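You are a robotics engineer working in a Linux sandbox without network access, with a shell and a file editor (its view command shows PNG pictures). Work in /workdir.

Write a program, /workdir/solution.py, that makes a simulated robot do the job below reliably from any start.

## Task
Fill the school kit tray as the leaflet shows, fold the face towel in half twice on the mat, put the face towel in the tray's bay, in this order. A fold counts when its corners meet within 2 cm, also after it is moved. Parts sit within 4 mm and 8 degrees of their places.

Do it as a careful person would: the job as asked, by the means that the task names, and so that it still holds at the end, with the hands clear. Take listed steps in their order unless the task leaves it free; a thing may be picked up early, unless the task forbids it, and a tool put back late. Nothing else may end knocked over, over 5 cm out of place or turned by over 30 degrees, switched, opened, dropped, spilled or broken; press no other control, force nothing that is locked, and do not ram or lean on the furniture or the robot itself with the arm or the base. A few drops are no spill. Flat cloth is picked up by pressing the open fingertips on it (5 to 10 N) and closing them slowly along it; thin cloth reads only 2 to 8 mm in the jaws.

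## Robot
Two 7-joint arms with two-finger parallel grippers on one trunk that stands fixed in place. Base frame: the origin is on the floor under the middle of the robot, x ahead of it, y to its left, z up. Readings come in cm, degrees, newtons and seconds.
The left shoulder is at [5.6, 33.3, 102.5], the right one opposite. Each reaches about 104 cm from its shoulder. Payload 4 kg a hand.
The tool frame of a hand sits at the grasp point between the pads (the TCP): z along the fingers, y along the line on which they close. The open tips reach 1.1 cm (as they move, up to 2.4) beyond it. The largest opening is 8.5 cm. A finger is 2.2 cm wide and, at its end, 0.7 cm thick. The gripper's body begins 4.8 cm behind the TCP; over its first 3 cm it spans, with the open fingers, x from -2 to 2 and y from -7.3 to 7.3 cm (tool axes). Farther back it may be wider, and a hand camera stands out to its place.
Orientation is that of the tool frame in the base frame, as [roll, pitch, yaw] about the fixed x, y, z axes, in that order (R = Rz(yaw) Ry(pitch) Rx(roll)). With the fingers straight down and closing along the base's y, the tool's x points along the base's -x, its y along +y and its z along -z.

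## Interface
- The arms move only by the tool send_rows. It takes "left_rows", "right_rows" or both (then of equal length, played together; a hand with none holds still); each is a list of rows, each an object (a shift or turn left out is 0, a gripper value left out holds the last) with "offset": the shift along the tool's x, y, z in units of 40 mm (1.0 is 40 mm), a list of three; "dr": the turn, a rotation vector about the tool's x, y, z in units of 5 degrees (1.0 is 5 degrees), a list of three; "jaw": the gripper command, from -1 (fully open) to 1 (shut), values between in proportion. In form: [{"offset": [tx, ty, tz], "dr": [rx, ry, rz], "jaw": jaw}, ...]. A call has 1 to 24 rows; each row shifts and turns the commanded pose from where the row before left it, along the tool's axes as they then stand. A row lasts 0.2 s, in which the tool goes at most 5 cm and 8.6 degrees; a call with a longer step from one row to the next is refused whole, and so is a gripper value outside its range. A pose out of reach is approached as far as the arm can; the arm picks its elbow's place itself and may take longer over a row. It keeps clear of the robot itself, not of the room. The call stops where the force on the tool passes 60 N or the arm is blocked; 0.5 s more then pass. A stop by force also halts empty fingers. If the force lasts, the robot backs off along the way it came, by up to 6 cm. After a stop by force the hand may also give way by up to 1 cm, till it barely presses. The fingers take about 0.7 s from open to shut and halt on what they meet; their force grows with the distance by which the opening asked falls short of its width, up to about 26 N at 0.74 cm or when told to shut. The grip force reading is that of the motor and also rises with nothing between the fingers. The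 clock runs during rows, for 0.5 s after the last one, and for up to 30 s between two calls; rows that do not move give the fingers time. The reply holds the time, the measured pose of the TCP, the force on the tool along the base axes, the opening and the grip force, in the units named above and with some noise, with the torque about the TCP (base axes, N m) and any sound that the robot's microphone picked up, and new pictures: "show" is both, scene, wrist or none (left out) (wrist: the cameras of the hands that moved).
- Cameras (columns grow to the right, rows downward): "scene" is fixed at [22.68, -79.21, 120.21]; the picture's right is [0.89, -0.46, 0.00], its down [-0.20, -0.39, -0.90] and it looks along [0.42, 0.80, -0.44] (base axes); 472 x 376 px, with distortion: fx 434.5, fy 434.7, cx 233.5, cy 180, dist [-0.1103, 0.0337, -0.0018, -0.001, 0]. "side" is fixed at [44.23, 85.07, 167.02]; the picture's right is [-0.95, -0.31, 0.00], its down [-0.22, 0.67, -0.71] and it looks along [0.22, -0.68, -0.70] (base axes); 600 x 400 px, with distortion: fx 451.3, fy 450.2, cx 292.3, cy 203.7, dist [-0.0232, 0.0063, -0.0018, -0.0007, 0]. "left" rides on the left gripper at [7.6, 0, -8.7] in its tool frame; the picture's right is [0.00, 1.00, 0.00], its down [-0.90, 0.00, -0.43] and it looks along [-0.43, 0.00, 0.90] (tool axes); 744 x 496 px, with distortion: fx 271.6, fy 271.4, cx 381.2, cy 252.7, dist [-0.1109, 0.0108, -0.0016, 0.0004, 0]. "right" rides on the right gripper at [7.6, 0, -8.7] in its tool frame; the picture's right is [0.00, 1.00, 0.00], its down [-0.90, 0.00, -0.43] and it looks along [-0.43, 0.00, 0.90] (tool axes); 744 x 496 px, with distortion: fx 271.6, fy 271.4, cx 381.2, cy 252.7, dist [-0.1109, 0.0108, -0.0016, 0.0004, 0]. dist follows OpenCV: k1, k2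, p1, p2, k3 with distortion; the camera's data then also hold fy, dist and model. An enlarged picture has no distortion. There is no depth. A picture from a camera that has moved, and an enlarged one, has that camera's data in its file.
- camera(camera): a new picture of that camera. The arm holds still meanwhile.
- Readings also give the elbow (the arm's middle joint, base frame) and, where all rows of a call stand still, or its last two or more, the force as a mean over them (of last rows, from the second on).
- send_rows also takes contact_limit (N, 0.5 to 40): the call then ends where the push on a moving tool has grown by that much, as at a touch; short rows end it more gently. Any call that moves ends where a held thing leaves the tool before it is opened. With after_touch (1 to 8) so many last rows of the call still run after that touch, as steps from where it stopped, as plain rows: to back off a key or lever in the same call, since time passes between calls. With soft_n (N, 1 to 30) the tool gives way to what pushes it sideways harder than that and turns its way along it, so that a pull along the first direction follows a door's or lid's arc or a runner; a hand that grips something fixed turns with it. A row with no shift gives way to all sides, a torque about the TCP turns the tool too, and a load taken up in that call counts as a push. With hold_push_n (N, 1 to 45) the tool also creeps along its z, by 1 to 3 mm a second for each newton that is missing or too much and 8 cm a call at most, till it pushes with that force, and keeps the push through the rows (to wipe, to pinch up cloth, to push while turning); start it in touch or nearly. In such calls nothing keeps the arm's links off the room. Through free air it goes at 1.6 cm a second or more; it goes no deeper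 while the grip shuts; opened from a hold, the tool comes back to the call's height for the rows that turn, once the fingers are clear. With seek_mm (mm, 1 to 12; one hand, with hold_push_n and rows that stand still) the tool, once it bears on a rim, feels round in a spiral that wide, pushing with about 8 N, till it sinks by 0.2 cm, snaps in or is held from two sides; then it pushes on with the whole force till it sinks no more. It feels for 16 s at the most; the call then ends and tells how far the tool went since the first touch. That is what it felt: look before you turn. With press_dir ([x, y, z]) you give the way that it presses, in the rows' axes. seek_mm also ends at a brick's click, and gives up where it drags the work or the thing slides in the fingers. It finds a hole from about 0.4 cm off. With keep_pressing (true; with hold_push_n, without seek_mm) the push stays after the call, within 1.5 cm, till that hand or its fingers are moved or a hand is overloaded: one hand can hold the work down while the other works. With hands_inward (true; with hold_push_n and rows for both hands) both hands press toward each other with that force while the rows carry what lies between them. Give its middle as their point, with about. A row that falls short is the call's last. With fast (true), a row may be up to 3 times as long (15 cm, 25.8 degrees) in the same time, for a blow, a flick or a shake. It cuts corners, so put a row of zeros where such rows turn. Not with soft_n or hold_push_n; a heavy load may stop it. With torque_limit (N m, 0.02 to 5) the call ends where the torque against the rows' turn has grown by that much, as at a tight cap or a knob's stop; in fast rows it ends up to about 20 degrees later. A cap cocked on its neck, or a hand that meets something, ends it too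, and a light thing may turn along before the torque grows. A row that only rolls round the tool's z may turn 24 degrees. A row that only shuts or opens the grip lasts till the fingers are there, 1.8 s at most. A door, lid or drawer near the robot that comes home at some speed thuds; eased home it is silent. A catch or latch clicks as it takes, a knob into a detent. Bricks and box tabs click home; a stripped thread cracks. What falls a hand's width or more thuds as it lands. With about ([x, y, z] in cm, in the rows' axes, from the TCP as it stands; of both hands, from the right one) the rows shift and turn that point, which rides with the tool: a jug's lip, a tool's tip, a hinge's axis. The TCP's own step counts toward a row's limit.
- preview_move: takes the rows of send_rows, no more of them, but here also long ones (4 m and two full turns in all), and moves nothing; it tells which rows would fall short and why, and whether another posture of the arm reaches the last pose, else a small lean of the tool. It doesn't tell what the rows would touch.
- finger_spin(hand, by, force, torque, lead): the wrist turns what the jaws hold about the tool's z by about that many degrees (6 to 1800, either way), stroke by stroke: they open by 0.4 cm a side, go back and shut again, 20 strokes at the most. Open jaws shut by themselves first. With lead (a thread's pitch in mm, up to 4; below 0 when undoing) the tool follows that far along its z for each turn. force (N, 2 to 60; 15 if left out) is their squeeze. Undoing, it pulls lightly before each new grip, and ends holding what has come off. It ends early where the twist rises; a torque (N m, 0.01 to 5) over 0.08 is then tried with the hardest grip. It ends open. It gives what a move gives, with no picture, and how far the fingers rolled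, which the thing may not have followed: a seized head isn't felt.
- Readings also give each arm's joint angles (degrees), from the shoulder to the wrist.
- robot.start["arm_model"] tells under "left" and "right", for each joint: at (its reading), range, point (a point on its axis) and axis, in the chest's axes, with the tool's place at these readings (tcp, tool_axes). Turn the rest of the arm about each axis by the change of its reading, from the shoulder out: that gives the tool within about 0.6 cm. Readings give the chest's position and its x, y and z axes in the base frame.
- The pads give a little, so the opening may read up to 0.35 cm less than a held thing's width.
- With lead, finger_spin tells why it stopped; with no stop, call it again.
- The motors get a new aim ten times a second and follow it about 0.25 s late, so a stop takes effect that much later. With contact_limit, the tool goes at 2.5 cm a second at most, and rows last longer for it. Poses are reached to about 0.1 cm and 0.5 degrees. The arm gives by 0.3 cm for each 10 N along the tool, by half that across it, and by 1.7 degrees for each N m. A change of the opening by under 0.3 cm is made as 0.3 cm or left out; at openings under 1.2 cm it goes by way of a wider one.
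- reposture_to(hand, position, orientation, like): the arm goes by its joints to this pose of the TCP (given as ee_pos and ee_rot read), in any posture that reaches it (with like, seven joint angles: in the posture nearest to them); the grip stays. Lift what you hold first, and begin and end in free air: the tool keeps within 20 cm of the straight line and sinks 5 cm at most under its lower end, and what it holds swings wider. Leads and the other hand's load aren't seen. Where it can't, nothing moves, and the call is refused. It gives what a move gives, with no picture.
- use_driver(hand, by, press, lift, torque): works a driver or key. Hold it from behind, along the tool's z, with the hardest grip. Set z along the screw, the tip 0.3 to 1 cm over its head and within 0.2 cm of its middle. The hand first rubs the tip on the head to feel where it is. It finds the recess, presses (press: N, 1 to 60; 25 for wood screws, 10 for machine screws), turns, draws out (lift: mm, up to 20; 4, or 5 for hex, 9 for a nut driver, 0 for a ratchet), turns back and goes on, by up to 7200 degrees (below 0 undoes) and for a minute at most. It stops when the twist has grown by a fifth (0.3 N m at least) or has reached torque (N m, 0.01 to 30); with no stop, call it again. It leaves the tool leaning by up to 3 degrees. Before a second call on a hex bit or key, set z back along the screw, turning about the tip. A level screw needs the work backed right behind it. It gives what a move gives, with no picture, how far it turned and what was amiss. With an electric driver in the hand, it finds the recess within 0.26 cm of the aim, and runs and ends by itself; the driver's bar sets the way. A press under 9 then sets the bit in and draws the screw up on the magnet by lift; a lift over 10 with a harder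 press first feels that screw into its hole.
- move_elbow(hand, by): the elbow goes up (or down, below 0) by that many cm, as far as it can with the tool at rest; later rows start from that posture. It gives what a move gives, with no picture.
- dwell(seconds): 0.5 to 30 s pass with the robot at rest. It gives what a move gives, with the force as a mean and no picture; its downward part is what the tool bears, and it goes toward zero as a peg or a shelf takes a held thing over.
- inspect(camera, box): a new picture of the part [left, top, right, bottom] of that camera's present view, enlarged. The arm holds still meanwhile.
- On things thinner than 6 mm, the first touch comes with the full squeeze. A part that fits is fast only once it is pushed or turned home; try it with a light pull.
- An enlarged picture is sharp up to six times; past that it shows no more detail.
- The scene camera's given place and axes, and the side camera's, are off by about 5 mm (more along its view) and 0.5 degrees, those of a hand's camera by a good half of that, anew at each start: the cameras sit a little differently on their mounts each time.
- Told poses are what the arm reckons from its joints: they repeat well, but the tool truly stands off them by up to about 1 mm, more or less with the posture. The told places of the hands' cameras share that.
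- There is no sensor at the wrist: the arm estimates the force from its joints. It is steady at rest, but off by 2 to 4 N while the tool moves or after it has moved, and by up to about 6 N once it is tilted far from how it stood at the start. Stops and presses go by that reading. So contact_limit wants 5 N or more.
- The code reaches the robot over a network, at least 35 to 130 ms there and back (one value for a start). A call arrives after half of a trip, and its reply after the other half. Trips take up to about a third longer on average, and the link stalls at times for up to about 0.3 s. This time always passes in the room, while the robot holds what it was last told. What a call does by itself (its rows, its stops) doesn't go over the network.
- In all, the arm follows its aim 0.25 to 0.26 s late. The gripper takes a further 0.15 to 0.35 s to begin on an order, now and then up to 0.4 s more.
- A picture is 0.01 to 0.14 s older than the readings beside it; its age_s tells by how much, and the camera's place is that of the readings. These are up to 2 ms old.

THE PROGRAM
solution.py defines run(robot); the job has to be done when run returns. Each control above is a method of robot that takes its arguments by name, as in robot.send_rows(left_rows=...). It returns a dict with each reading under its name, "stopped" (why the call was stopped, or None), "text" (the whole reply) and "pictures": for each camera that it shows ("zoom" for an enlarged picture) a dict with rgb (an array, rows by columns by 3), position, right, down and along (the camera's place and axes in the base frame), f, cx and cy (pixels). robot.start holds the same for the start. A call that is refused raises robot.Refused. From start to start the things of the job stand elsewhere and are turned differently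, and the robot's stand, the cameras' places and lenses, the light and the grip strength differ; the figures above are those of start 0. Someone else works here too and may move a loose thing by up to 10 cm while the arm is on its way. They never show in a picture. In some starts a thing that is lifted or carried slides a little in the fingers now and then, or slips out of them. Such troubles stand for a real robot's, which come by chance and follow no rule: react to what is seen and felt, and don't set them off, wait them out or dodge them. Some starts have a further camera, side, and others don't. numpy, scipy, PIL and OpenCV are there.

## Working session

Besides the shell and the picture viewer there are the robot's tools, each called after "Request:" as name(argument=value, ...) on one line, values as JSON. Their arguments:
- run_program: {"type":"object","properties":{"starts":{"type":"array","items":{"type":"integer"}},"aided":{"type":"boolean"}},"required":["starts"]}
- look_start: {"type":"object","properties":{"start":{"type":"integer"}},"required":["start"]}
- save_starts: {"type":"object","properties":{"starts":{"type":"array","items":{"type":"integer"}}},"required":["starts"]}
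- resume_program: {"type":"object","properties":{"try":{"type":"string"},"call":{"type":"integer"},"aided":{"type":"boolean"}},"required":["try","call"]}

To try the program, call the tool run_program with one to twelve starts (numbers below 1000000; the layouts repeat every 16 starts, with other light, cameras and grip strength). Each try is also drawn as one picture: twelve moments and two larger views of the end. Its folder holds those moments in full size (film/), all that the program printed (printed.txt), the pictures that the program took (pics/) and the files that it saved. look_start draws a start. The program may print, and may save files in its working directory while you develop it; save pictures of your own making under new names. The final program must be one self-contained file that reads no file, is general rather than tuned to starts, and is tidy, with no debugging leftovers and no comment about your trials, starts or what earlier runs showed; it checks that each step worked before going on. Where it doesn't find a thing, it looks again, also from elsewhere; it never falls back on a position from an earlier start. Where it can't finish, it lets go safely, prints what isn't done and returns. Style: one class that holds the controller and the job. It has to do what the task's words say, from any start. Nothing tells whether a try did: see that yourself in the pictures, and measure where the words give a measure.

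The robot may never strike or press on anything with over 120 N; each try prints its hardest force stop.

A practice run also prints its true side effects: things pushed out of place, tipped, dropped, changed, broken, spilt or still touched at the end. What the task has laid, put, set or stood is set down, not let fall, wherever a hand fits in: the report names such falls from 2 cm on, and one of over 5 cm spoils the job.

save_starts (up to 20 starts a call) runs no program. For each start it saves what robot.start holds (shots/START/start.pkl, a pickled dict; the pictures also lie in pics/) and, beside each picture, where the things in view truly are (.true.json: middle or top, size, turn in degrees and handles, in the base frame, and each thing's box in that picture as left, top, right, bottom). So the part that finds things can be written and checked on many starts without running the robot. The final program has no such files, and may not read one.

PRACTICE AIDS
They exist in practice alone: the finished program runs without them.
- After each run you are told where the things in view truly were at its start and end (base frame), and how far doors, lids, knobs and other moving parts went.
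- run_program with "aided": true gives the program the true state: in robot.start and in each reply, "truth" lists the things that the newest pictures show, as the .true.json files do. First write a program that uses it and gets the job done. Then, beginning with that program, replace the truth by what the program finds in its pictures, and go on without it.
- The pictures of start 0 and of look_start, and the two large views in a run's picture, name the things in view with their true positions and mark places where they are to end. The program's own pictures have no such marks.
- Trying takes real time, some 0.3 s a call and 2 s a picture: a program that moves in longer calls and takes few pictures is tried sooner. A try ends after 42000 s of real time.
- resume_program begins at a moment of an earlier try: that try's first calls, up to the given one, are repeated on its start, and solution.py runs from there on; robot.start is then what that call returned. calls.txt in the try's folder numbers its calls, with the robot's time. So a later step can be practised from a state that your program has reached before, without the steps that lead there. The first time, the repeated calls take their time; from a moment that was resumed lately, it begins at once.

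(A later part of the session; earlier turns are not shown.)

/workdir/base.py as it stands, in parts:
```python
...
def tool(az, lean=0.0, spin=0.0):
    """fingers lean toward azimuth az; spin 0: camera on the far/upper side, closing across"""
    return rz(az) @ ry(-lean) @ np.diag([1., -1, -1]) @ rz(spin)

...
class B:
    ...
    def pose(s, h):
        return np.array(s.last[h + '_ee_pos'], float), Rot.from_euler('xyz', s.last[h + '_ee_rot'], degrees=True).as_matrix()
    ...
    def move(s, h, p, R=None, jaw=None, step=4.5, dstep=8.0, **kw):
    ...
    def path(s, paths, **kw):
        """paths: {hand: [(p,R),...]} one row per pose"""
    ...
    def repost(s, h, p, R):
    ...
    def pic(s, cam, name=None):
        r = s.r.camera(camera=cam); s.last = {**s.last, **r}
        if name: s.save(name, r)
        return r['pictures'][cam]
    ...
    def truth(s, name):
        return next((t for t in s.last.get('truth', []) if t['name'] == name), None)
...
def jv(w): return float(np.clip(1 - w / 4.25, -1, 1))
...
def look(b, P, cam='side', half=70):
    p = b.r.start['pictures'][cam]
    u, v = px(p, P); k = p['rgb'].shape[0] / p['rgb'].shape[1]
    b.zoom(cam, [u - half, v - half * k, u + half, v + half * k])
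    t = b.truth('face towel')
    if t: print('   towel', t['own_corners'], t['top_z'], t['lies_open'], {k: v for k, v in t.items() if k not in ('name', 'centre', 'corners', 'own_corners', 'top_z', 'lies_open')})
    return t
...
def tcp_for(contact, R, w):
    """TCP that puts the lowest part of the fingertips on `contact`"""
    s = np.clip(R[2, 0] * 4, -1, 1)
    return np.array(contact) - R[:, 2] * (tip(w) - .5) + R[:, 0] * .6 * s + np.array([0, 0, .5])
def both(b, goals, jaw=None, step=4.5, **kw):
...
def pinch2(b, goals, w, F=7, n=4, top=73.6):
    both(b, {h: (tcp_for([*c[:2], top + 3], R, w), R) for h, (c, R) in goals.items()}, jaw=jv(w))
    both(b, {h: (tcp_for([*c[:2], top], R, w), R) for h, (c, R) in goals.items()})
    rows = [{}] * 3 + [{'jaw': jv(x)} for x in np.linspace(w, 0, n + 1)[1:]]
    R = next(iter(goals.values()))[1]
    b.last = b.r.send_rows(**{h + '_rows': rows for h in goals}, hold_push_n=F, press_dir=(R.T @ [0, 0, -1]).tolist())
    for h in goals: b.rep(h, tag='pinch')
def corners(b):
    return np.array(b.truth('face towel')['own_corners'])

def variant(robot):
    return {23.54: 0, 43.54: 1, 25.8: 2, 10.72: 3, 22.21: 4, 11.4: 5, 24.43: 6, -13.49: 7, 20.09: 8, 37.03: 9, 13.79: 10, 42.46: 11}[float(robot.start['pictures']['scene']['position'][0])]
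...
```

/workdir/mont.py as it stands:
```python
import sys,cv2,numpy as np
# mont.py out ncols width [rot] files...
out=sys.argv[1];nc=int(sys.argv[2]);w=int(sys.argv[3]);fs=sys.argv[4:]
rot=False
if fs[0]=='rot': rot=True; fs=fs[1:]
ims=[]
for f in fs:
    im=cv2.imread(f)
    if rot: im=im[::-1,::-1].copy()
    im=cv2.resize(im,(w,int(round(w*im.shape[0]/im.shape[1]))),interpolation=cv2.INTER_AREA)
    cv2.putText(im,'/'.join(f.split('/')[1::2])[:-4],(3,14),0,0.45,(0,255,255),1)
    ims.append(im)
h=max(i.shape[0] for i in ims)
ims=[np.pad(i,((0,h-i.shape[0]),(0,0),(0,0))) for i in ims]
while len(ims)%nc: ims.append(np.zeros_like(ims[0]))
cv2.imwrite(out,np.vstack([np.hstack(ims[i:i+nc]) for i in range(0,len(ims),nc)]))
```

Request:
run_program(starts=[5,21,37,53,69,85,101,117], aided=true)

```text
start 5: the program ran to its end; ended at 38 s after 16 calls; force stops 0; side effects: none; picture: runs/009_start5/film.png
truly, at the start (base frame, cm): crayon box middle [75.2, 49.1, 77.7], turned -162.0 degrees; yellow squared notebook middle [70.4, 36.2, 80.6], turned -109.0 degrees; eraser middle [61.9, 45.5, 75.8], turned -98.0 degrees; pencil tube middle [59.9, 54.2, 78.0], turned 66.0 degrees; glue stick middle [66.1, 44.6, 77.2], turned -92.0 degrees; highlighter middle [69.6, 49.3, 77.5], turned -86.0 degrees; face towel middle [71.3, 8.2, 73.3], its own corners [[55.7, 24.0, 73.3], [55.6, -6.3, 73.4], [86.0, -6.9, 73.3], [86.0, 23.3, 73.6]], 100% lying open; mat top [71.6, 10.5, 73.0], turned -90.0 degrees; tray's bay top [65.6, -21.0, 73.4], turned -90.0 degrees; kit tray middle [70.6, -21.0, 74.7], turned -90.0 degrees; tall riser middle [18.0, 95.5, 79.0], turned 0.0 degrees; purple notebook pack middle [17.5, 103.5, 83.9], turned 0.0 degrees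; tall riser middle [4.0, 95.5, 79.0], turned 0.0 degrees; blue notebook pack middle [17.5, 109.5, 83.9], turned 0.0 degrees
truly, at the end (base frame, cm): crayon box middle [75.2, 49.1, 77.7], turned -162.0 degrees; yellow squared notebook middle [70.4, 36.2, 80.6], turned -109.0 degrees; eraser middle [61.9, 45.5, 75.8], turned -98.0 degrees; pencil tube middle [59.9, 54.2, 78.0], turned 66.0 degrees; glue stick middle [66.1, 44.6, 77.2], turned -92.0 degrees; highlighter middle [69.6, 49.3, 77.5], turned -86.0 degrees; face towel middle [66.1, 11.1, 73.8], its own corners [[68.3, 25.8, 75.5], [67.2, -2.2, 75.8], [71.2, -4.2, 73.3], [72.6, 25.3, 73.4]], 46% lying open; mat top [71.6, 10.5, 73.0], turned -90.0 degrees; tray's bay top [65.6, -21.0, 73.4], turned -90.0 degrees; notebook stand middle [70.4, 36.2, 74.6], turned -109.0 degrees; kit tray middle [70.6, -21.0, 74.7], turned -90.0 degrees; leaflet middle [100.4, 18.2, 86.3], turned -91.0 degrees
0 [-4.3  0.5  2.1] [-4.   2.   2.5] 0.46 76.4 225

start 21: the program ran to its end; ended at 36 s after 16 calls; force stops 0; side effects: none; picture: runs/009_start21/film.png
truly, at the start (base frame, cm): crayon box middle [75.2, 49.1, 77.7], turned -162.0 degrees; yellow squared notebook middle [70.4, 36.2, 80.6], turned -109.0 degrees; eraser middle [61.9, 45.5, 75.8], turned -98.0 degrees; pencil tube middle [59.9, 54.2, 78.0], turned 66.0 degrees; glue stick middle [66.1, 44.6, 77.2], turned -92.0 degrees; highlighter middle [69.6, 49.3, 77.5], turned -86.0 degrees; face towel middle [71.3, 8.2, 73.3], its own corners [[55.7, 24.0, 73.3], [55.6, -6.3, 73.4], [86.0, -6.9, 73.3], [86.0, 23.3, 73.6]], 100% lying open; mat top [71.6, 10.5, 73.0], turned -90.0 degrees; tray's bay top [65.6, -21.0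, 73.4], turned -90.0 degrees; notebook stand middle [70.4, 36.2, 74.6], turned -109.0 degrees
truly, at the end (base frame, cm): crayon box middle [75.2, 49.1, 77.7], turned -162.0 degrees; yellow squared notebook middle [70.4, 36.2, 80.6], turned -109.0 degrees; eraser middle [61.9, 45.5, 75.8], turned -98.0 degrees; pencil tube middle [59.9, 54.2, 78.0], turned 66.0 degrees; glue stick middle [66.1, 44.6, 77.2], turned -92.0 degrees; highlighter middle [69.6, 49.3, 77.5], turned -86.0 degrees; face towel middle [65.7, 10.2, 73.8], its own corners [[68.4, 25.1, 76.2], [67.4, -4.1, 75.8], [70.9, -4.9, 73.3], [72.3, 24.7, 73.5]], 47% lying open; mat top [71.6, 10.5, 73.0], turned -90.0 degrees; tray's bay top [65.6, -21.0, 73.4], turned -90.0 degrees; notebook stand middle [70.4, 36.2, 74.6], turned -109.0 degrees; kit tray middle [70.6, -21.0, 74.7], turned -90.0 degrees; leaflet middle [100.4, 18.2, 86.3], turned -91.0 degrees
1 [-3.9  0.4  2.7] [-3.5  0.8  2.5] 0.47 76.5 192

start 37: the program ran to its end; ended at 40 s after 16 calls; force stops 0; side effects: none; picture: runs/009_start37/film.png
truly, at the start (base frame, cm): crayon box middle [75.2, 49.1, 77.7], turned -162.0 degrees; yellow squared notebook middle [70.4, 36.2, 80.6], turned -109.0 degrees; eraser middle [61.9, 45.5, 75.8], turned -98.0 degrees; pencil tube middle [59.9, 54.2, 78.0], turned 66.0 degrees; glue stick middle [66.1, 44.6, 77.2], turned -92.0 degrees; highlighter middle [69.6, 49.3, 77.5], turned -86.0 degrees; face towel middle [71.3, 8.2, 73.3], its own corners [[55.7, 24.0, 73.3], [55.6, -6.3, 73.4], [86.0, -6.9, 73.3], [86.0, 23.3, 73.6]], 100% lying open; mat top [71.6, 10.5, 73.0], turned -90.0 degrees; tray's bay top [65.6, -21.0, 73.4], turned -90.0 degrees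; notebook stand middle [70.4, 36.2, 74.6], turned -109.0 degrees; kit tray middle [70.6, -21.0, 74.7], turned -90.0 degrees
truly, at the end (base frame, cm): crayon box middle [75.2, 49.1, 77.7], turned -162.0 degrees; yellow squared notebook middle [70.4, 36.2, 80.6], turned -108.0 degrees; eraser middle [61.9, 45.5, 75.8], turned -98.0 degrees; pencil tube middle [59.9, 54.2, 78.0], turned 66.0 degrees; glue stick middle [66.1, 44.6, 77.2], turned -92.0 degrees; highlighter middle [69.6, 49.3, 77.5], turned -86.0 degrees; face towel middle [62.7, 9.9, 73.7], its own corners [[71.2, 25.0, 74.1], [70.5, -4.8, 74.3], [69.3, -4.9, 73.3], [68.9, 25.3, 73.3]], 52% lying open; mat top [71.6, 10.5, 73.0], turned -90.0 degrees; tray's bay top [65.6, -21.0, 73.4], turned -90.0 degrees; notebook stand middle [70.4, 36.2, 74.6], turned -109.0 degrees; kit tray middle [70.6, -21.0, 74.7], turned -90.0 degrees; leaflet middle [100.4, 18.2, 86.3], turned -91.0 degrees
2 [ 2.3 -0.3  0.8] [1.2 0.1 1. ] 0.52 75.0 188

start 53: the program ran to its end; ended at 38 s after 16 calls; force stops 0; side effects: none; picture: runs/009_start53/film.png
truly, at the start (base frame, cm): crayon box middle [75.2, 49.1, 77.7], turned -162.0 degrees; yellow squared notebook middle [70.4, 36.2, 80.6], turned -109.0 degrees; eraser middle [61.9, 45.5, 75.8], turned -98.0 degrees; pencil tube middle [59.9, 54.2, 78.0], turned 66.0 degrees; glue stick middle [66.1, 44.6, 77.2], turned -92.0 degrees; highlighter middle [69.6, 49.3, 77.5], turned -86.0 degrees; face towel middle [71.3, 8.2, 73.3], its own corners [[55.7, 24.0, 73.3], [55.6, -6.3, 73.4], [86.0, -6.9, 73.3], [86.0, 23.3, 73.6]], 100% lying open; mat top [71.6, 10.5, 73.0], turned -90.0 degrees; tray's bay top [65.6, -21.0, 73.4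], turned -90.0 degrees; tall riser middle [18.0, 95.5, 79.0], turned 0.0 degrees
truly, at the end (base frame, cm): crayon box middle [75.2, 49.1, 77.7], turned -162.0 degrees; yellow squared notebook middle [70.4, 36.2, 80.6], turned -109.0 degrees; eraser middle [61.9, 45.5, 75.8], turned -98.0 degrees; pencil tube middle [59.9, 54.2, 78.0], turned 66.0 degrees; glue stick middle [66.1, 44.6, 77.2], turned -92.0 degrees; highlighter middle [69.6, 49.3, 77.5], turned -86.0 degrees; face towel middle [64.1, 5.1, 73.6], its own corners [[68.4, 21.0, 73.6], [74.8, -6.9, 74.5], [74.3, -7.5, 73.3], [66.9, 21.8, 73.5]], 52% lying open; mat top [71.6, 10.5, 73.0], turned -90.0 degrees; tray's bay top [65.6, -21.0, 73.4], turned -90.0 degrees; notebook stand middle [70.4, 36.2, 74.6], turned -109.0 degrees; kit tray middle [70.6, -21.0, 74.7], turned -90.0 degrees; leaflet middle [100.4, 18.2, 86.3], turned -91.0 degrees
3 [ 1.5 -0.8  0.1] [0.5 0.6 1.2] 0.52 75.2 258

start 69: the program ran to its end; ended at 44 s after 19 calls; force stops 0; side effects: none; picture: runs/009_start69/film.png
truly, at the start (base frame, cm): crayon box middle [75.2, 49.1, 77.7], turned -162.0 degrees; yellow squared notebook middle [70.4, 36.2, 80.6], turned -109.0 degrees; eraser middle [61.9, 45.5, 75.8], turned -98.0 degrees; pencil tube middle [59.9, 54.2, 78.0], turned 66.0 degrees; glue stick middle [66.1, 44.6, 77.2], turned -92.0 degrees; highlighter middle [69.6, 49.3, 77.5], turned -86.0 degrees; face towel middle [71.3, 8.2, 73.3], its own corners [[55.7, 24.0, 73.3], [55.6, -6.3, 73.4], [86.0, -6.9, 73.3], [86.0, 23.3, 73.6]], 100% lying open; mat top [71.6, 10.5, 73.0], turned -90.0 degrees; tray's bay top [65.6, -21.0, 73.4], turned -90.0 degrees; tall riser middle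 [18.0, 95.5, 79.0], turned 0.0 degrees; purple notebook pack middle [17.5, 103.5, 83.9], turned 0.0 degrees; tall riser middle [4.0, 95.5, 79.0], turned 0.0 degrees; blue notebook pack middle [17.5, 109.5, 83.9], turned 0.0 degrees; kit tray middle [70.6, -21.0, 74.7], turned -90.0 degrees; red notebook pack middle [4.5, 103.5, 83.9], turned 0.0 degrees
truly, at the end (base frame, cm): crayon box middle [75.2, 49.1, 77.7], turned -162.0 degrees; yellow squared notebook middle [70.4, 36.2, 80.6], turned -109.0 degrees; eraser middle [61.9, 45.5, 75.8], turned -98.0 degrees; pencil tube middle [59.9, 54.2, 78.0], turned 66.0 degrees; glue stick middle [66.1, 44.6, 77.2], turned -92.0 degrees; highlighter middle [69.6, 49.3, 77.5], turned -86.0 degrees; face towel middle [66.9, 11.5, 73.6], its own corners [[59.7, 26.2, 73.6], [58.9, -1.9, 73.9], [59.0, -3.3, 73.3], [61.0, 26.9, 73.3]], 53% lying open; mat top [71.6, 10.5, 73.0], turned -90.0 degrees; tray's bay top [65.6, -21.0, 73.4], turned -90.0 degrees; notebook stand middle [70.4, 36.2, 74.6], turned -109.0 degrees; kit tray middle [70.6, -21.0, 74.7], turned -90.0 degrees; leaflet middle [100.4, 18.2, 86.3], turned -91.0 degrees
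4 [-1.3 -0.7  0.3] [-0.1  1.4  0.6] 0.53 75.0 330

start 85: the program ran to its end; ended at 43 s after 19 calls; force stops 0; side effects: none; picture: runs/009_start85/film.png
truly, at the start (base frame, cm): crayon box middle [75.2, 49.1, 77.7], turned -162.0 degrees; yellow squared notebook middle [70.4, 36.2, 80.6], turned -109.0 degrees; eraser middle [61.9, 45.5, 75.8], turned -98.0 degrees; pencil tube middle [59.9, 54.2, 78.0], turned 66.0 degrees; glue stick middle [66.1, 44.6, 77.2], turned -92.0 degrees; highlighter middle [69.6, 49.3, 77.5], turned -86.0 degrees; face towel middle [71.3, 8.2, 73.3], its own corners [[55.7, 24.0, 73.3], [55.6, -6.3, 73.4], [86.0, -6.9, 73.3], [86.0, 23.3, 73.6]], 100% lying open; mat top [71.6, 10.5, 73.0], turned -90.0 degrees; tray's bay top [65.6, -21.0, 73.4], turned -90.0 degrees; tall riser middle [18.0, 95.5, 79.0], turned 0.0 degrees; purple notebook pack middle [17.5, 103.5, 83.9], turned 0.0 degrees; tall riser middle [4.0, 95.5, 79.0], turned 0.0 degrees; blue notebook pack middle [17.5, 109.5, 83.9], turned 0.0 degrees; red notebook pack middle [4.5, 103.5, 83.9], turned 0.0 degrees
truly, at the end (base frame, cm): crayon box middle [75.2, 49.1, 77.7], turned -162.0 degrees; yellow squared notebook middle [70.4, 36.2, 80.6], turned -109.0 degrees; eraser middle [61.9, 45.5, 75.8], turned -98.0 degrees; pencil tube middle [59.9, 54.2, 78.0], turned 66.0 degrees; glue stick middle [66.1, 44.6, 77.2], turned -92.0 degrees; highlighter middle [69.6, 49.3, 77.5], turned -86.0 degrees; face towel middle [68.8, 10.7, 73.6], its own corners [[61.6, 25.6, 73.6], [61.0, -3.1, 74.1], [60.9, -4.0, 73.3], [62.6, 26.1, 73.3]], 53% lying open; mat top [71.6, 10.5, 73.0], turned -90.0 degrees; tray's bay top [65.6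, -21.0, 73.4], turned -90.0 degrees; notebook stand middle [70.4, 36.2, 74.6], turned -109.0 degrees; kit tray middle [70.6, -21.0, 74.7], turned -90.0 degrees; leaflet middle [100.4, 18.2, 86.3], turned -91.0 degrees
5 [-1.  -0.5  0.3] [0.1 0.9 0.8] 0.53 75.0 305

start 101: the program ran to its end; ended at 45 s after 19 calls; force stops 0; side effects: none; picture: runs/009_start101/film.png
truly, at the start (base frame, cm): crayon box middle [75.2, 49.1, 77.7], turned -162.0 degrees; yellow squared notebook middle [70.4, 36.2, 80.6], turned -109.0 degrees; eraser middle [61.9, 45.5, 75.8], turned -98.0 degrees; pencil tube middle [59.9, 54.2, 78.0], turned 66.0 degrees; glue stick middle [66.1, 44.6, 77.2], turned -92.0 degrees; highlighter middle [69.6, 49.3, 77.5], turned -86.0 degrees; face towel middle [71.3, 8.2, 73.3], its own corners [[55.7, 24.0, 73.3], [55.6, -6.3, 73.4], [86.0, -6.9, 73.3], [86.0, 23.3, 73.6]], 100% lying open; mat top [71.6, 10.5, 73.0], turned -90.0 degrees; tray's bay top [65.6, -21.0, 73.4], turned -90.0 degrees; tall riser middle [18.0, 95.5, 79.0], turned 0.0 degrees; purple notebook pack middle [17.5, 103.5, 83.9], turned 0.0 degrees
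truly, at the end (base frame, cm): crayon box middle [75.2, 49.1, 77.7], turned -162.0 degrees; yellow squared notebook middle [70.4, 36.2, 80.6], turned -109.0 degrees; eraser middle [61.9, 45.5, 75.8], turned -98.0 degrees; pencil tube middle [59.9, 54.2, 78.0], turned 66.0 degrees; glue stick middle [66.1, 44.6, 77.2], turned -92.0 degrees; highlighter middle [69.6, 49.3, 77.5], turned -86.0 degrees; face towel middle [64.6, 9.9, 73.6], its own corners [[56.7, 24.8, 73.3], [56.9, -4.4, 73.6], [57.8, -5.0, 73.3], [58.1, 25.3, 73.3]], 52% lying open; mat top [71.6, 10.5, 73.0], turned -90.0 degrees; tray's bay top [65.6, -21.0, 73.4], turned -90.0 degrees; notebook stand middle [70.4, 36.2, 74.6], turned -109.0 degrees; kit tray middle [70.6, -21.0, 74.7], turned -90.0 degrees; leaflet middle [100.4, 18.2, 86.3], turned -91.0 degrees
6 [-1.4 -0.5  0. ] [-0.9  0.6  0.3] 0.52 75.1 314

start 117: the program ran to its end; ended at 45 s after 19 calls; force stops 0; side effects: none; picture: runs/009_start117/film.png
truly, at the start (base frame, cm): crayon box middle [75.2, 49.1, 77.7], turned -162.0 degrees; yellow squared notebook middle [70.4, 36.2, 80.6], turned -109.0 degrees; eraser middle [61.9, 45.5, 75.8], turned -98.0 degrees; pencil tube middle [59.9, 54.2, 78.0], turned 66.0 degrees; glue stick middle [66.1, 44.6, 77.2], turned -92.0 degrees; highlighter middle [69.6, 49.3, 77.5], turned -86.0 degrees; face towel middle [71.3, 8.2, 73.3], its own corners [[55.7, 24.0, 73.3], [55.6, -6.3, 73.4], [86.0, -6.9, 73.3], [86.0, 23.3, 73.6]], 100% lying open; mat top [71.6, 10.5, 73.0], turned -90.0 degrees; tray's bay top [65.6, -21.0, 73.4], turned -90.0 degrees; kit tray middle [70.6, -21.0, 74.7], turned -90.0 degrees; tall riser middle [18.0, 95.5, 79.0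], turned 0.0 degrees
truly, at the end (base frame, cm): crayon box middle [75.2, 49.1, 77.7], turned -162.0 degrees; yellow squared notebook middle [70.4, 36.2, 80.6], turned -109.0 degrees; eraser middle [61.9, 45.5, 75.8], turned -98.0 degrees; pencil tube middle [59.9, 54.2, 78.0], turned 66.0 degrees; glue stick middle [66.1, 44.6, 77.2], turned -92.0 degrees; highlighter middle [69.6, 49.3, 77.5], turned -86.0 degrees; face towel middle [69.2, 8.6, 73.7], its own corners [[62.8, 23.9, 74.0], [61.8, -5.4, 73.3], [63.2, -6.5, 73.3], [62.3, 23.7, 73.3]], 51% lying open; mat top [71.6, 10.5, 73.0], turned -90.0 degrees; tray's bay top [65.6, -21.0, 73.4], turned -90.0 degrees; notebook stand middle [70.4, 36.2, 74.6], turned -109.0 degrees; kit tray middle [70.6, -21.0, 74.7], turned -90.0 degrees; leaflet middle [100.4, 18.2, 86.3], turned -91.0 degrees
7 [0.5 0.2 0.7] [-1.4  1.1  0. ] 0.51 75.3 360
```

```bash
cd /workdir; for s in 5 21 37 53 69 85 101 117; do grep -e pinch -e '!!' -e stopped -e reach runs/009_start$s/log.txt | cut -c1-170; echo; done; python3 mont.py v/m.png 4 490 $(for g in "5 21 37 53" "69 85 101 117"; do for s in $g; do ls runs/009_start$s/pics/*zoom.png | tail -1; done;  for s in $g; do ls runs/009_start$s/pics/*right.png | tail -1; done; done)
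```

```text
pinch left at [56.3  20.97 75.85]  F [1.4, -3.5, 6.5] w 0.38 25.8 q [36, 47, 22, 127, 6, -24, -30] t 24.2 
pinch right at [56.23 -3.21 75.87]  F [-0.9, 3.5, 7.5] w 0.45 25.4 q [64, 53, 33, 110, 12, -3, -62] t 24.2 

pinch left at [56.48 21.6  75.69]  F [0.1, -10.2, 7.5] w 0.65 21.2 q [25, 46, 9, 127, -9, -27, -10] t 23.6 
pinch right at [56.28 -3.83 75.74]  F [-0.2, 9.5, 6.0] w 0.36 37.0 q [60, 52, 28, 111, -23, -6, -23] t 23.6 

pinch left at [57.4  22.71 75.69]  F [2.0, -2.2, 6.8] w 0.43 37.2 q [26, 50, 25, 91, -28, 45, -79] t 26.7 
pinch right at [57.48 -4.93 75.7 ]  F [1.1, 0.4, 7.7] w 0.43 36.8 q [41, 56, 24, 77, -25, 52, -101] t 26.7 

pinch left at [57.42 21.92 75.71]  F [0.9, -3.3, 7.6] w 0.41 8.6 q [11, 49, -2, 90, 1, 40, -57] t 26.2 
pinch right at [57.28 -3.94 75.69]  F [0.6, 7.8, 6.9] w 0.43 37.4 q [46, 58, 32, 76, -35, 55, -50] t 26.2 

pinch left at [56.76 20.71 75.82]  F [-1.0, -6.3, 7.2] w 0.67 15.3 q [25, 43, 12, 118, 11, -5, -29] t 28.1 
pinch right at [56.53 -2.84 75.9 ]  F [0.1, 8.2, 7.2] w 0.38 31.9 q [50, 49, 18, 101, 7, 11, -47] t 28.1 

pinch left at [56.66 21.76 75.75]  F [-1.2, -8.9, 7.5] w 0.73 11.1 q [24, 43, 12, 119, 16, -6, -34] t 27.1 
pinch right at [56.52 -3.88 75.72]  F [-2.2, 7.1, 7.1] w 0.44 22.1 q [51, 49, 21, 103, -3, 9, -37] t 27.1 

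pinch left at [57.5  22.7  75.73]  F [1.6, 0.3, 6.0] w 0.45 29.2 q [20, 49, 14, 90, -16, 42, -88] t 28.1 
pinch right at [57.3  -5.07 75.68]  F [-0.2, -1.9, 7.8] w 0.45 29.0 q [42, 56, 27, 77, -28, 53, -99] t 28.1 
 left at [71.95 24.29 88.25] err [-0.05  0.04 -0.13] [-0.4  0.3  0.2] F [0.9, 0.6, -0.2] w 0.45 28.5 q [13, 58, 18, 43, -16, 81, -91] t 35.6  right hand out of reach, app
 right at [71.2  -3.36 89.04] err [-0.8  -0.11  0.66] [ 0.3 -0.4 -0.3] F [0.6, -1.5, 0.9] w 0.39 28.2 q [25, 75, 27, 1, -27, 103, -114] t 35.6  right hand out of reach, a

pinch left at [57.53 21.78 75.69]  F [0.2, -6.1, 6.1] w 0.31 24.4 q [9, 49, -4, 90, 4, 41, -60] t 27.4 
pinch right at [57.36 -4.04 75.68]  F [1.5, 7.3, 7.5] w 0.65 11.9 q [35, 55, 12, 76, -14, 50, -64] t 27.4 
 left at [71.99 23.74 88.52] err [-0.01 -0.11  0.14] [-0.42 -0.14  0.1 ] F [-0.6, -10.7, -0.1] w 0.31 24.7 q [7, 58, -3, 42, 2, 80, -54] t 34.8  right hand out of reach, 
 right at [70.57 -2.71 89.79] err [-1.43  0.14  1.41] [ 0.35 -0.07  0.5 ] F [0.9, 9.4, -3.0] w 0.65 13.0 q [25, 74, 14, 2, -14, 103, -69] t 34.8  right hand out of reach,
```

View /workdir/v/m.png

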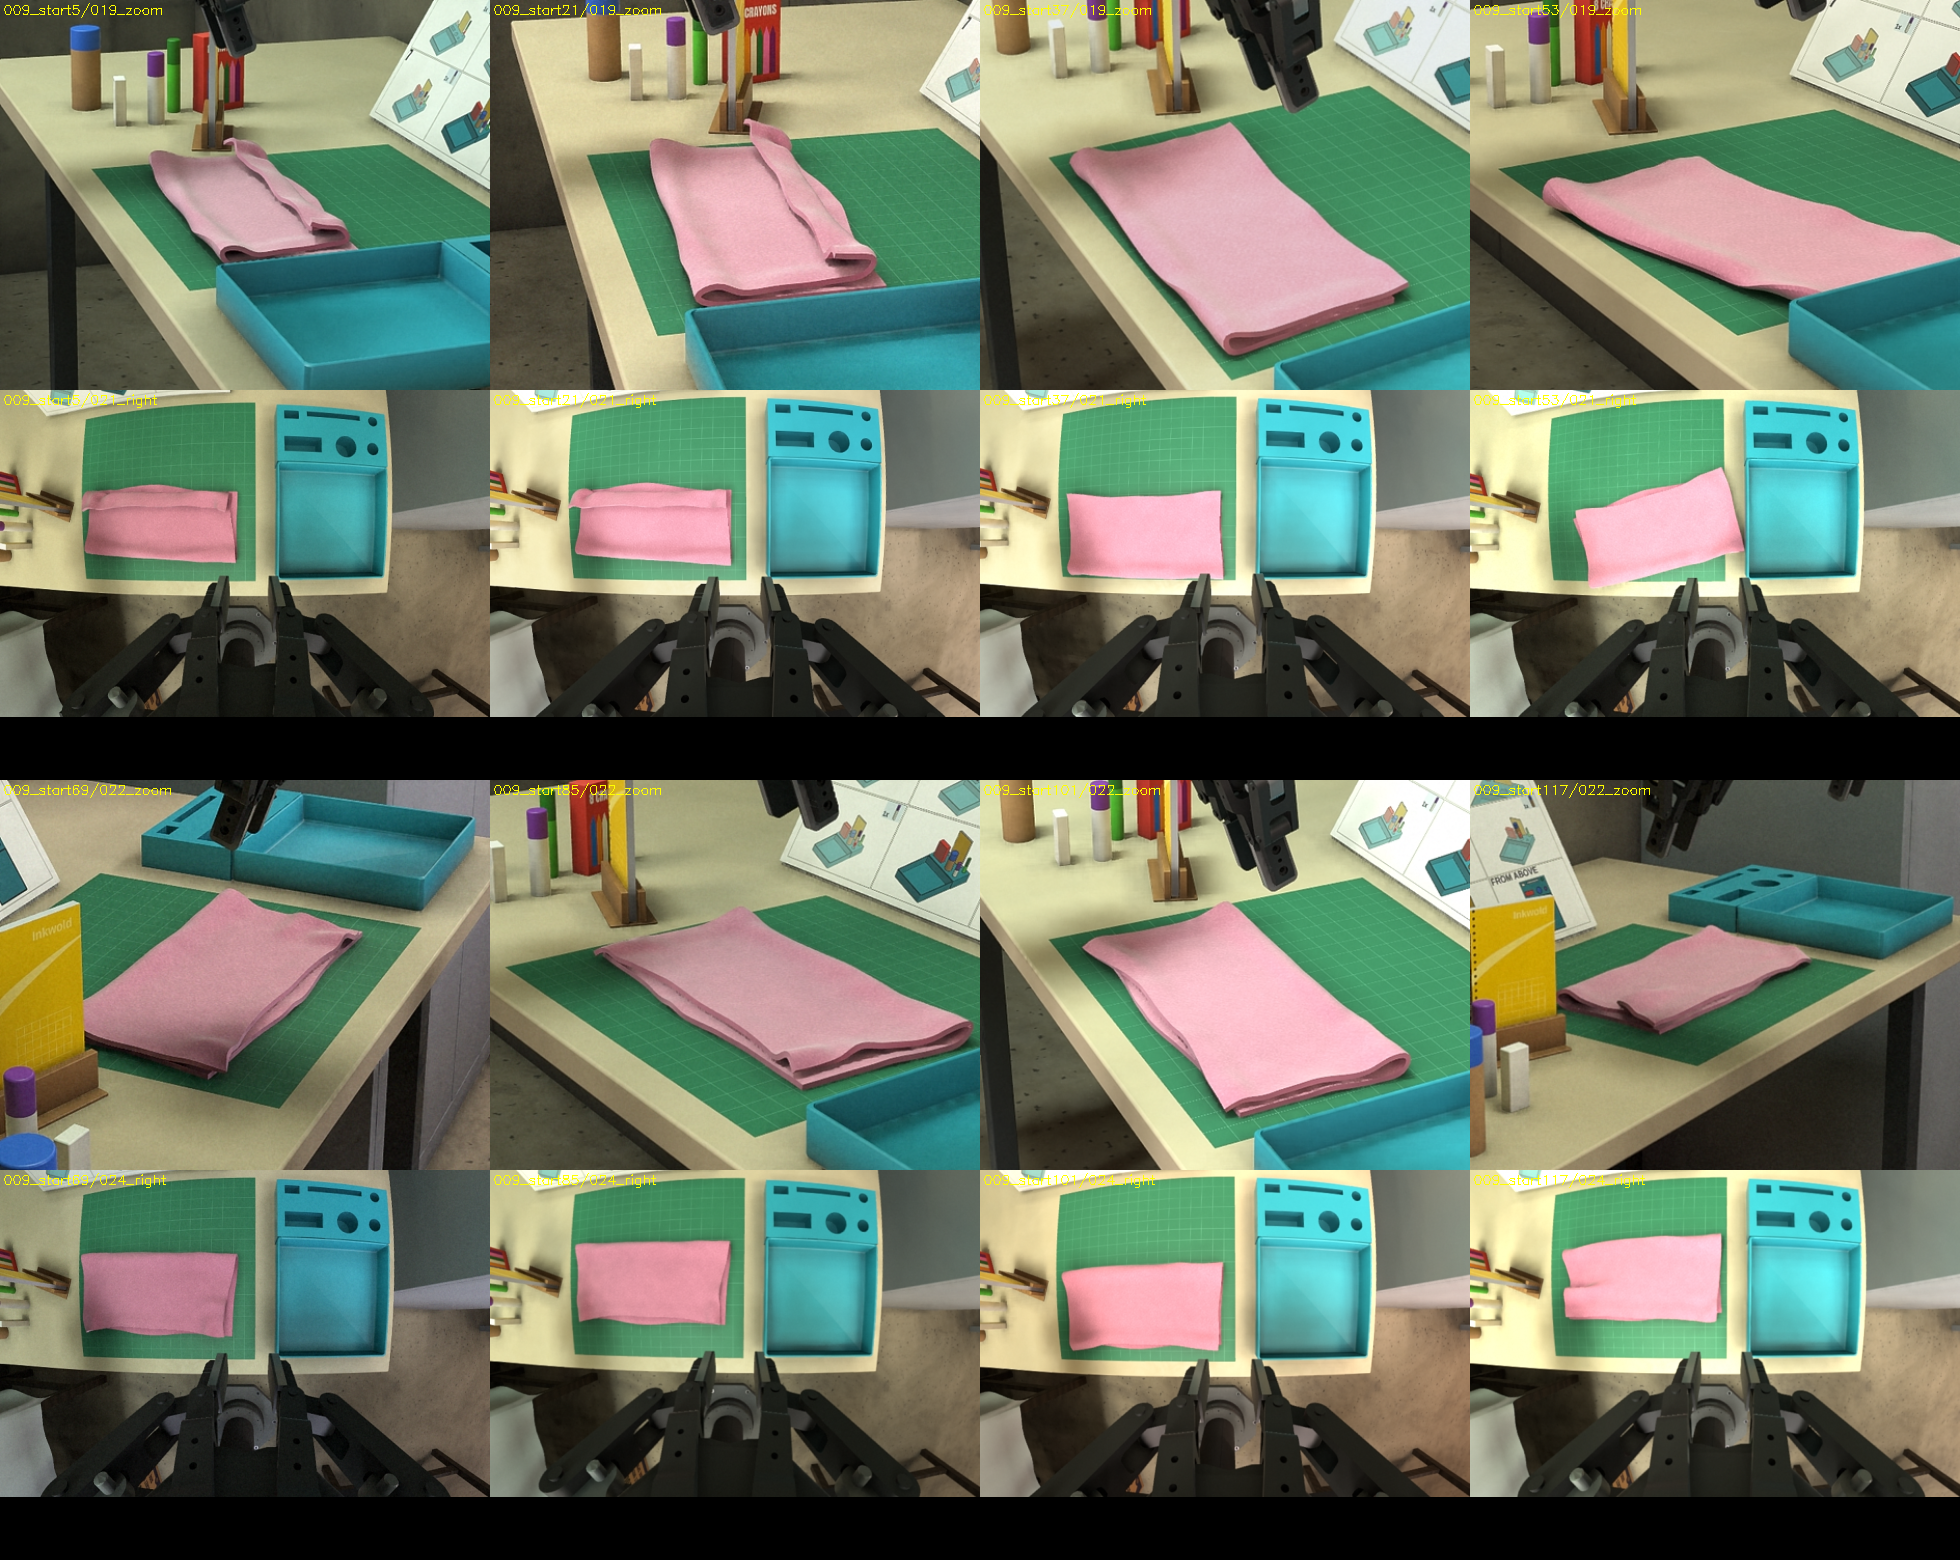

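```bash
cd /workdir; cat >> base.py <<'E'
def unit(v):
    v = np.array(v, float)[:3].copy(); v[2:] = 0; return v / np.linalg.norm(v)
def polyline(pts, step):
    pts = np.array(pts, float); d = np.r_[0, np.cumsum(np.linalg.norm(np.diff(pts[:, :3], axis=0), axis=1))]
    ss = np.linspace(0, d[-1], int(d[-1] / step) + 2)[1:]
    return np.stack([np.interp(ss, d, pts[:, k]) for k in range(pts.shape[1])], 1)
def carry(b, pts, offs, Rs, step=1.6):
    P = polyline(pts, step)
    b.path({h: [(tcp_for(p + offs[h], Rs[h], 0), Rs[h]) for p in P] for h in offs})
def release(b, hs, w=3, up=4):
    b.last = b.r.send_rows(**{h + '_rows': [{'jaw': jv(w)}] for h in hs})
    both(b, {h: (b.pose(h)[0] + [0, 0, up], b.pose(h)[1]) for h in hs}, step=1)
def fold1(b):
    w, iv, iu = 4.5, 1.2, 1.6
    C = corners(b); mat = np.array(b.truth('mat')['top'])
    ev = unit(C[0] - C[1]); L = np.linalg.norm((C[0] - C[1])[:2]); eu = np.array([ev[1], -ev[0], 0]); az = np.degrees(np.arctan2(eu[1], eu[0]))
    b.repost('left', [55, mat[1] + 25, 100], tool(0, 0, -90))
    b.repost('right', [58, mat[1] - 15, 95], tool(0, 0, 90))
    sg = {'left': 1, 'right': -1}
    c0 = {'left': C[0] + iu * eu - iv * ev, 'right': C[1] + iu * eu + iv * ev}
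    Rs = {h: tool(az - 90 * sg[h], 15, 0) for h in sg}
    pinch2(b, {h: (c0[h], Rs[h]) for h in sg}, w)
    Rs = {h: tool(-90 * sg[h], 15, 0) for h in sg}
    offs = {h: np.array([0, sg[h] * (L / 2 - iv + .05), 0]) for h in sg}
    x0, y0, _ = (c0['left'] + c0['right']) / 2; y = mat[1]
    carry(b, [[x0, y0, 73.2], [x0 - 1, y0, 78], [49.5, y, 86]], offs, Rs)
    look(b, [mat[0] - 15, mat[1], 78], 'scene', 80)
    C = corners(b); x1 = (C[2, 0] + C[3, 0]) / 2 - 3.2; y1 = (C[2, 1] + C[3, 1]) / 2
    carry(b, [[49.5, y, 86], [x1 - 13, y1, 86], [x1 - 6, y1, 81.5], [x1 - 1.5, y1, 77], [x1, y1, 74.5]], offs, Rs)
    release(b, sg)
    both(b, {h: ([58, y + sg[h] * 20, 92], tool(0, 20)) for h in sg})
    t = look(b, [mat[0] - 7, mat[1], 75], 'scene', 80)
    C = corners(b); say('f1', C[0] - C[3], C[1] - C[2], t['lies_open'], t['top_z'])
    return mat
E
cat base.py > solution.py; cat >> solution.py <<'E'

def run(robot):
    b = B(robot); t0 = time.time()
    var = variant(robot)
    mat = fold1(b)
    two, w, frac, under, T = [(0, 4.5, .5, 0, 0), (0, 6, .5, 0, 1), (0, 5, .35, 0, 2), (1, 4.5, 0, 0, 0), (1, 6, 0, 0, 1), (0, 5, .5, 1, 3), (1, 5, 0, 1, 2), (1, 5, 0, 0, 3)][var]
    C = corners(b); A = (C[0] + C[3]) / 2; Z = (C[1] + C[2]) / 2
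    ev = unit(A - Z); eu = np.array([ev[1], -ev[0], 0]); az = np.degrees(np.arctan2(eu[1], eu[0]))
    ins = w / 2 - .65
    A = A - ev * min(0, 0) ; A[2] = 0
    if two:
        offs = {'left': -1.3 * eu, 'right': -13.0 * eu}; Rs = {'left': tool(az, 0), 'right': tool(az, 35)}
        b.move('left', A + [0, 0, 86] + offs['left'], Rs['left'])
    else:
        offs = {'left': -14.5 * frac * eu}; Rs = {'left': tool(az, 15)}
        b.move('right', [55, -30, 92], tool(0, 20))
    c = A - ins * ev
    pinch2(b, {h: (c + offs[h], Rs[h]) for h in offs}, w, top=74.1)
    z = lambda k: np.array([0, 0, 73. + k])
    if not under:
        carry(b, [c + z(.5), c - .5 * ev + z(5), c - 6 * ev + z(10.5), c - 12 * ev + z(12.5)], offs, Rs)
        look(b, [mat[0] - 7, mat[1], 78], 'scene', 80)
        C = corners(b); e = (C[1] + C[2]) / 2 + (2 * ins) * ev; e[2] = 0
        carry(b, [c - 12 * ev + z(12.5), e + 6 * ev + z(9), e + 1.5 * ev + z(5), e + z(2.5)], offs, Rs)
    else:
        carry(b, [c + z(.5), c - 2 * ev + z(8), c - 4 * ev + z(24), c + 2 * ev + z(32), c + 0 * ev + z(29.5), c - 15 * ev + z(13)], offs, Rs, 2.2)
        look(b, [mat[0] - 7, mat[1], 78], 'scene', 80)
        C = corners(b); e = (C[1] + C[2]) / 2 - (ins + 1) * ev; e[2] = 0
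        carry(b, [c - 15 * ev + z(13), e - 6 * ev + z(9), e - 1.5 * ev + z(5), e + z(2.5)], offs, Rs)
    look(b, [mat[0] - 7, mat[1], 76], 'scene', 80)
    release(b, offs)
    b.move('right', [56, -14, 92], tool(0, 20))
    b.move('left', [58, 30, 95], tool(0, 20))
    t = look(b, [mat[0] - 7, mat[1], 75], 'scene', 80)
    C = corners(b); say(var, 'f2', (C - C.mean(0)).round(1).tolist(), t['lies_open'], t['top_z'])
    K = C.mean(0); K[2] = 0; s = -1 if under else 1
    mid = K - 7.3 * eu + s * 7.0 * ev
    out = [-s * ev, s * ev, eu, ev][T]; w = 8 if T == 3 else 6.5
    g = mid + out * (0 if T == 3 else 7.2 - (w / 2 - .8))
    R = tool(az + 90, 20) if T == 2 else tool(az, 15)
    b.move('right', g + z(15), R)
    pinch2(b, {'right': (g, R)}, w, top=75.2, F=9, n=6)
    look(b, g + z(3), 'scene', 60)
    bay = np.array(b.truth("tray's bay")['top']); bay[2] = 0
    d = np.linalg.norm(g - mid); o = {'right': np.zeros(3)}; Rs = {'right': R}
    if T == 3:
        carry(b, [g + z(1), g + z(14)], o, Rs); look(b, g + z(6), 'scene', 60)
        carry(b, [g + z(14), bay + z(14), bay + z(1.5)], o, Rs)
    else:
        carry(b, [g + z(1), g - 2 * out + z(8), g - 7 * out + z(19)], o, Rs); look(b, g + z(8), 'scene', 60)
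        carry(b, [g - 7 * out + z(19), bay - 7 * out + z(19), bay - 6.5 * out + z(14), bay + (d - 1) * out + z(4), bay + d * out + z(2)], o, Rs)
    release(b, o, 5, 6)
    b.move('right', [60, bay[1], 92], tool(0, 20))
    t = look(b, bay + z(2), 'scene', 60); b.pic('right')
    C = corners(b); say('T', T, (C - C.mean(0)).round(1).tolist(), t['lies_open'], t['top_z'], round(time.time() - t0))
E
```

```text
(no output)
```

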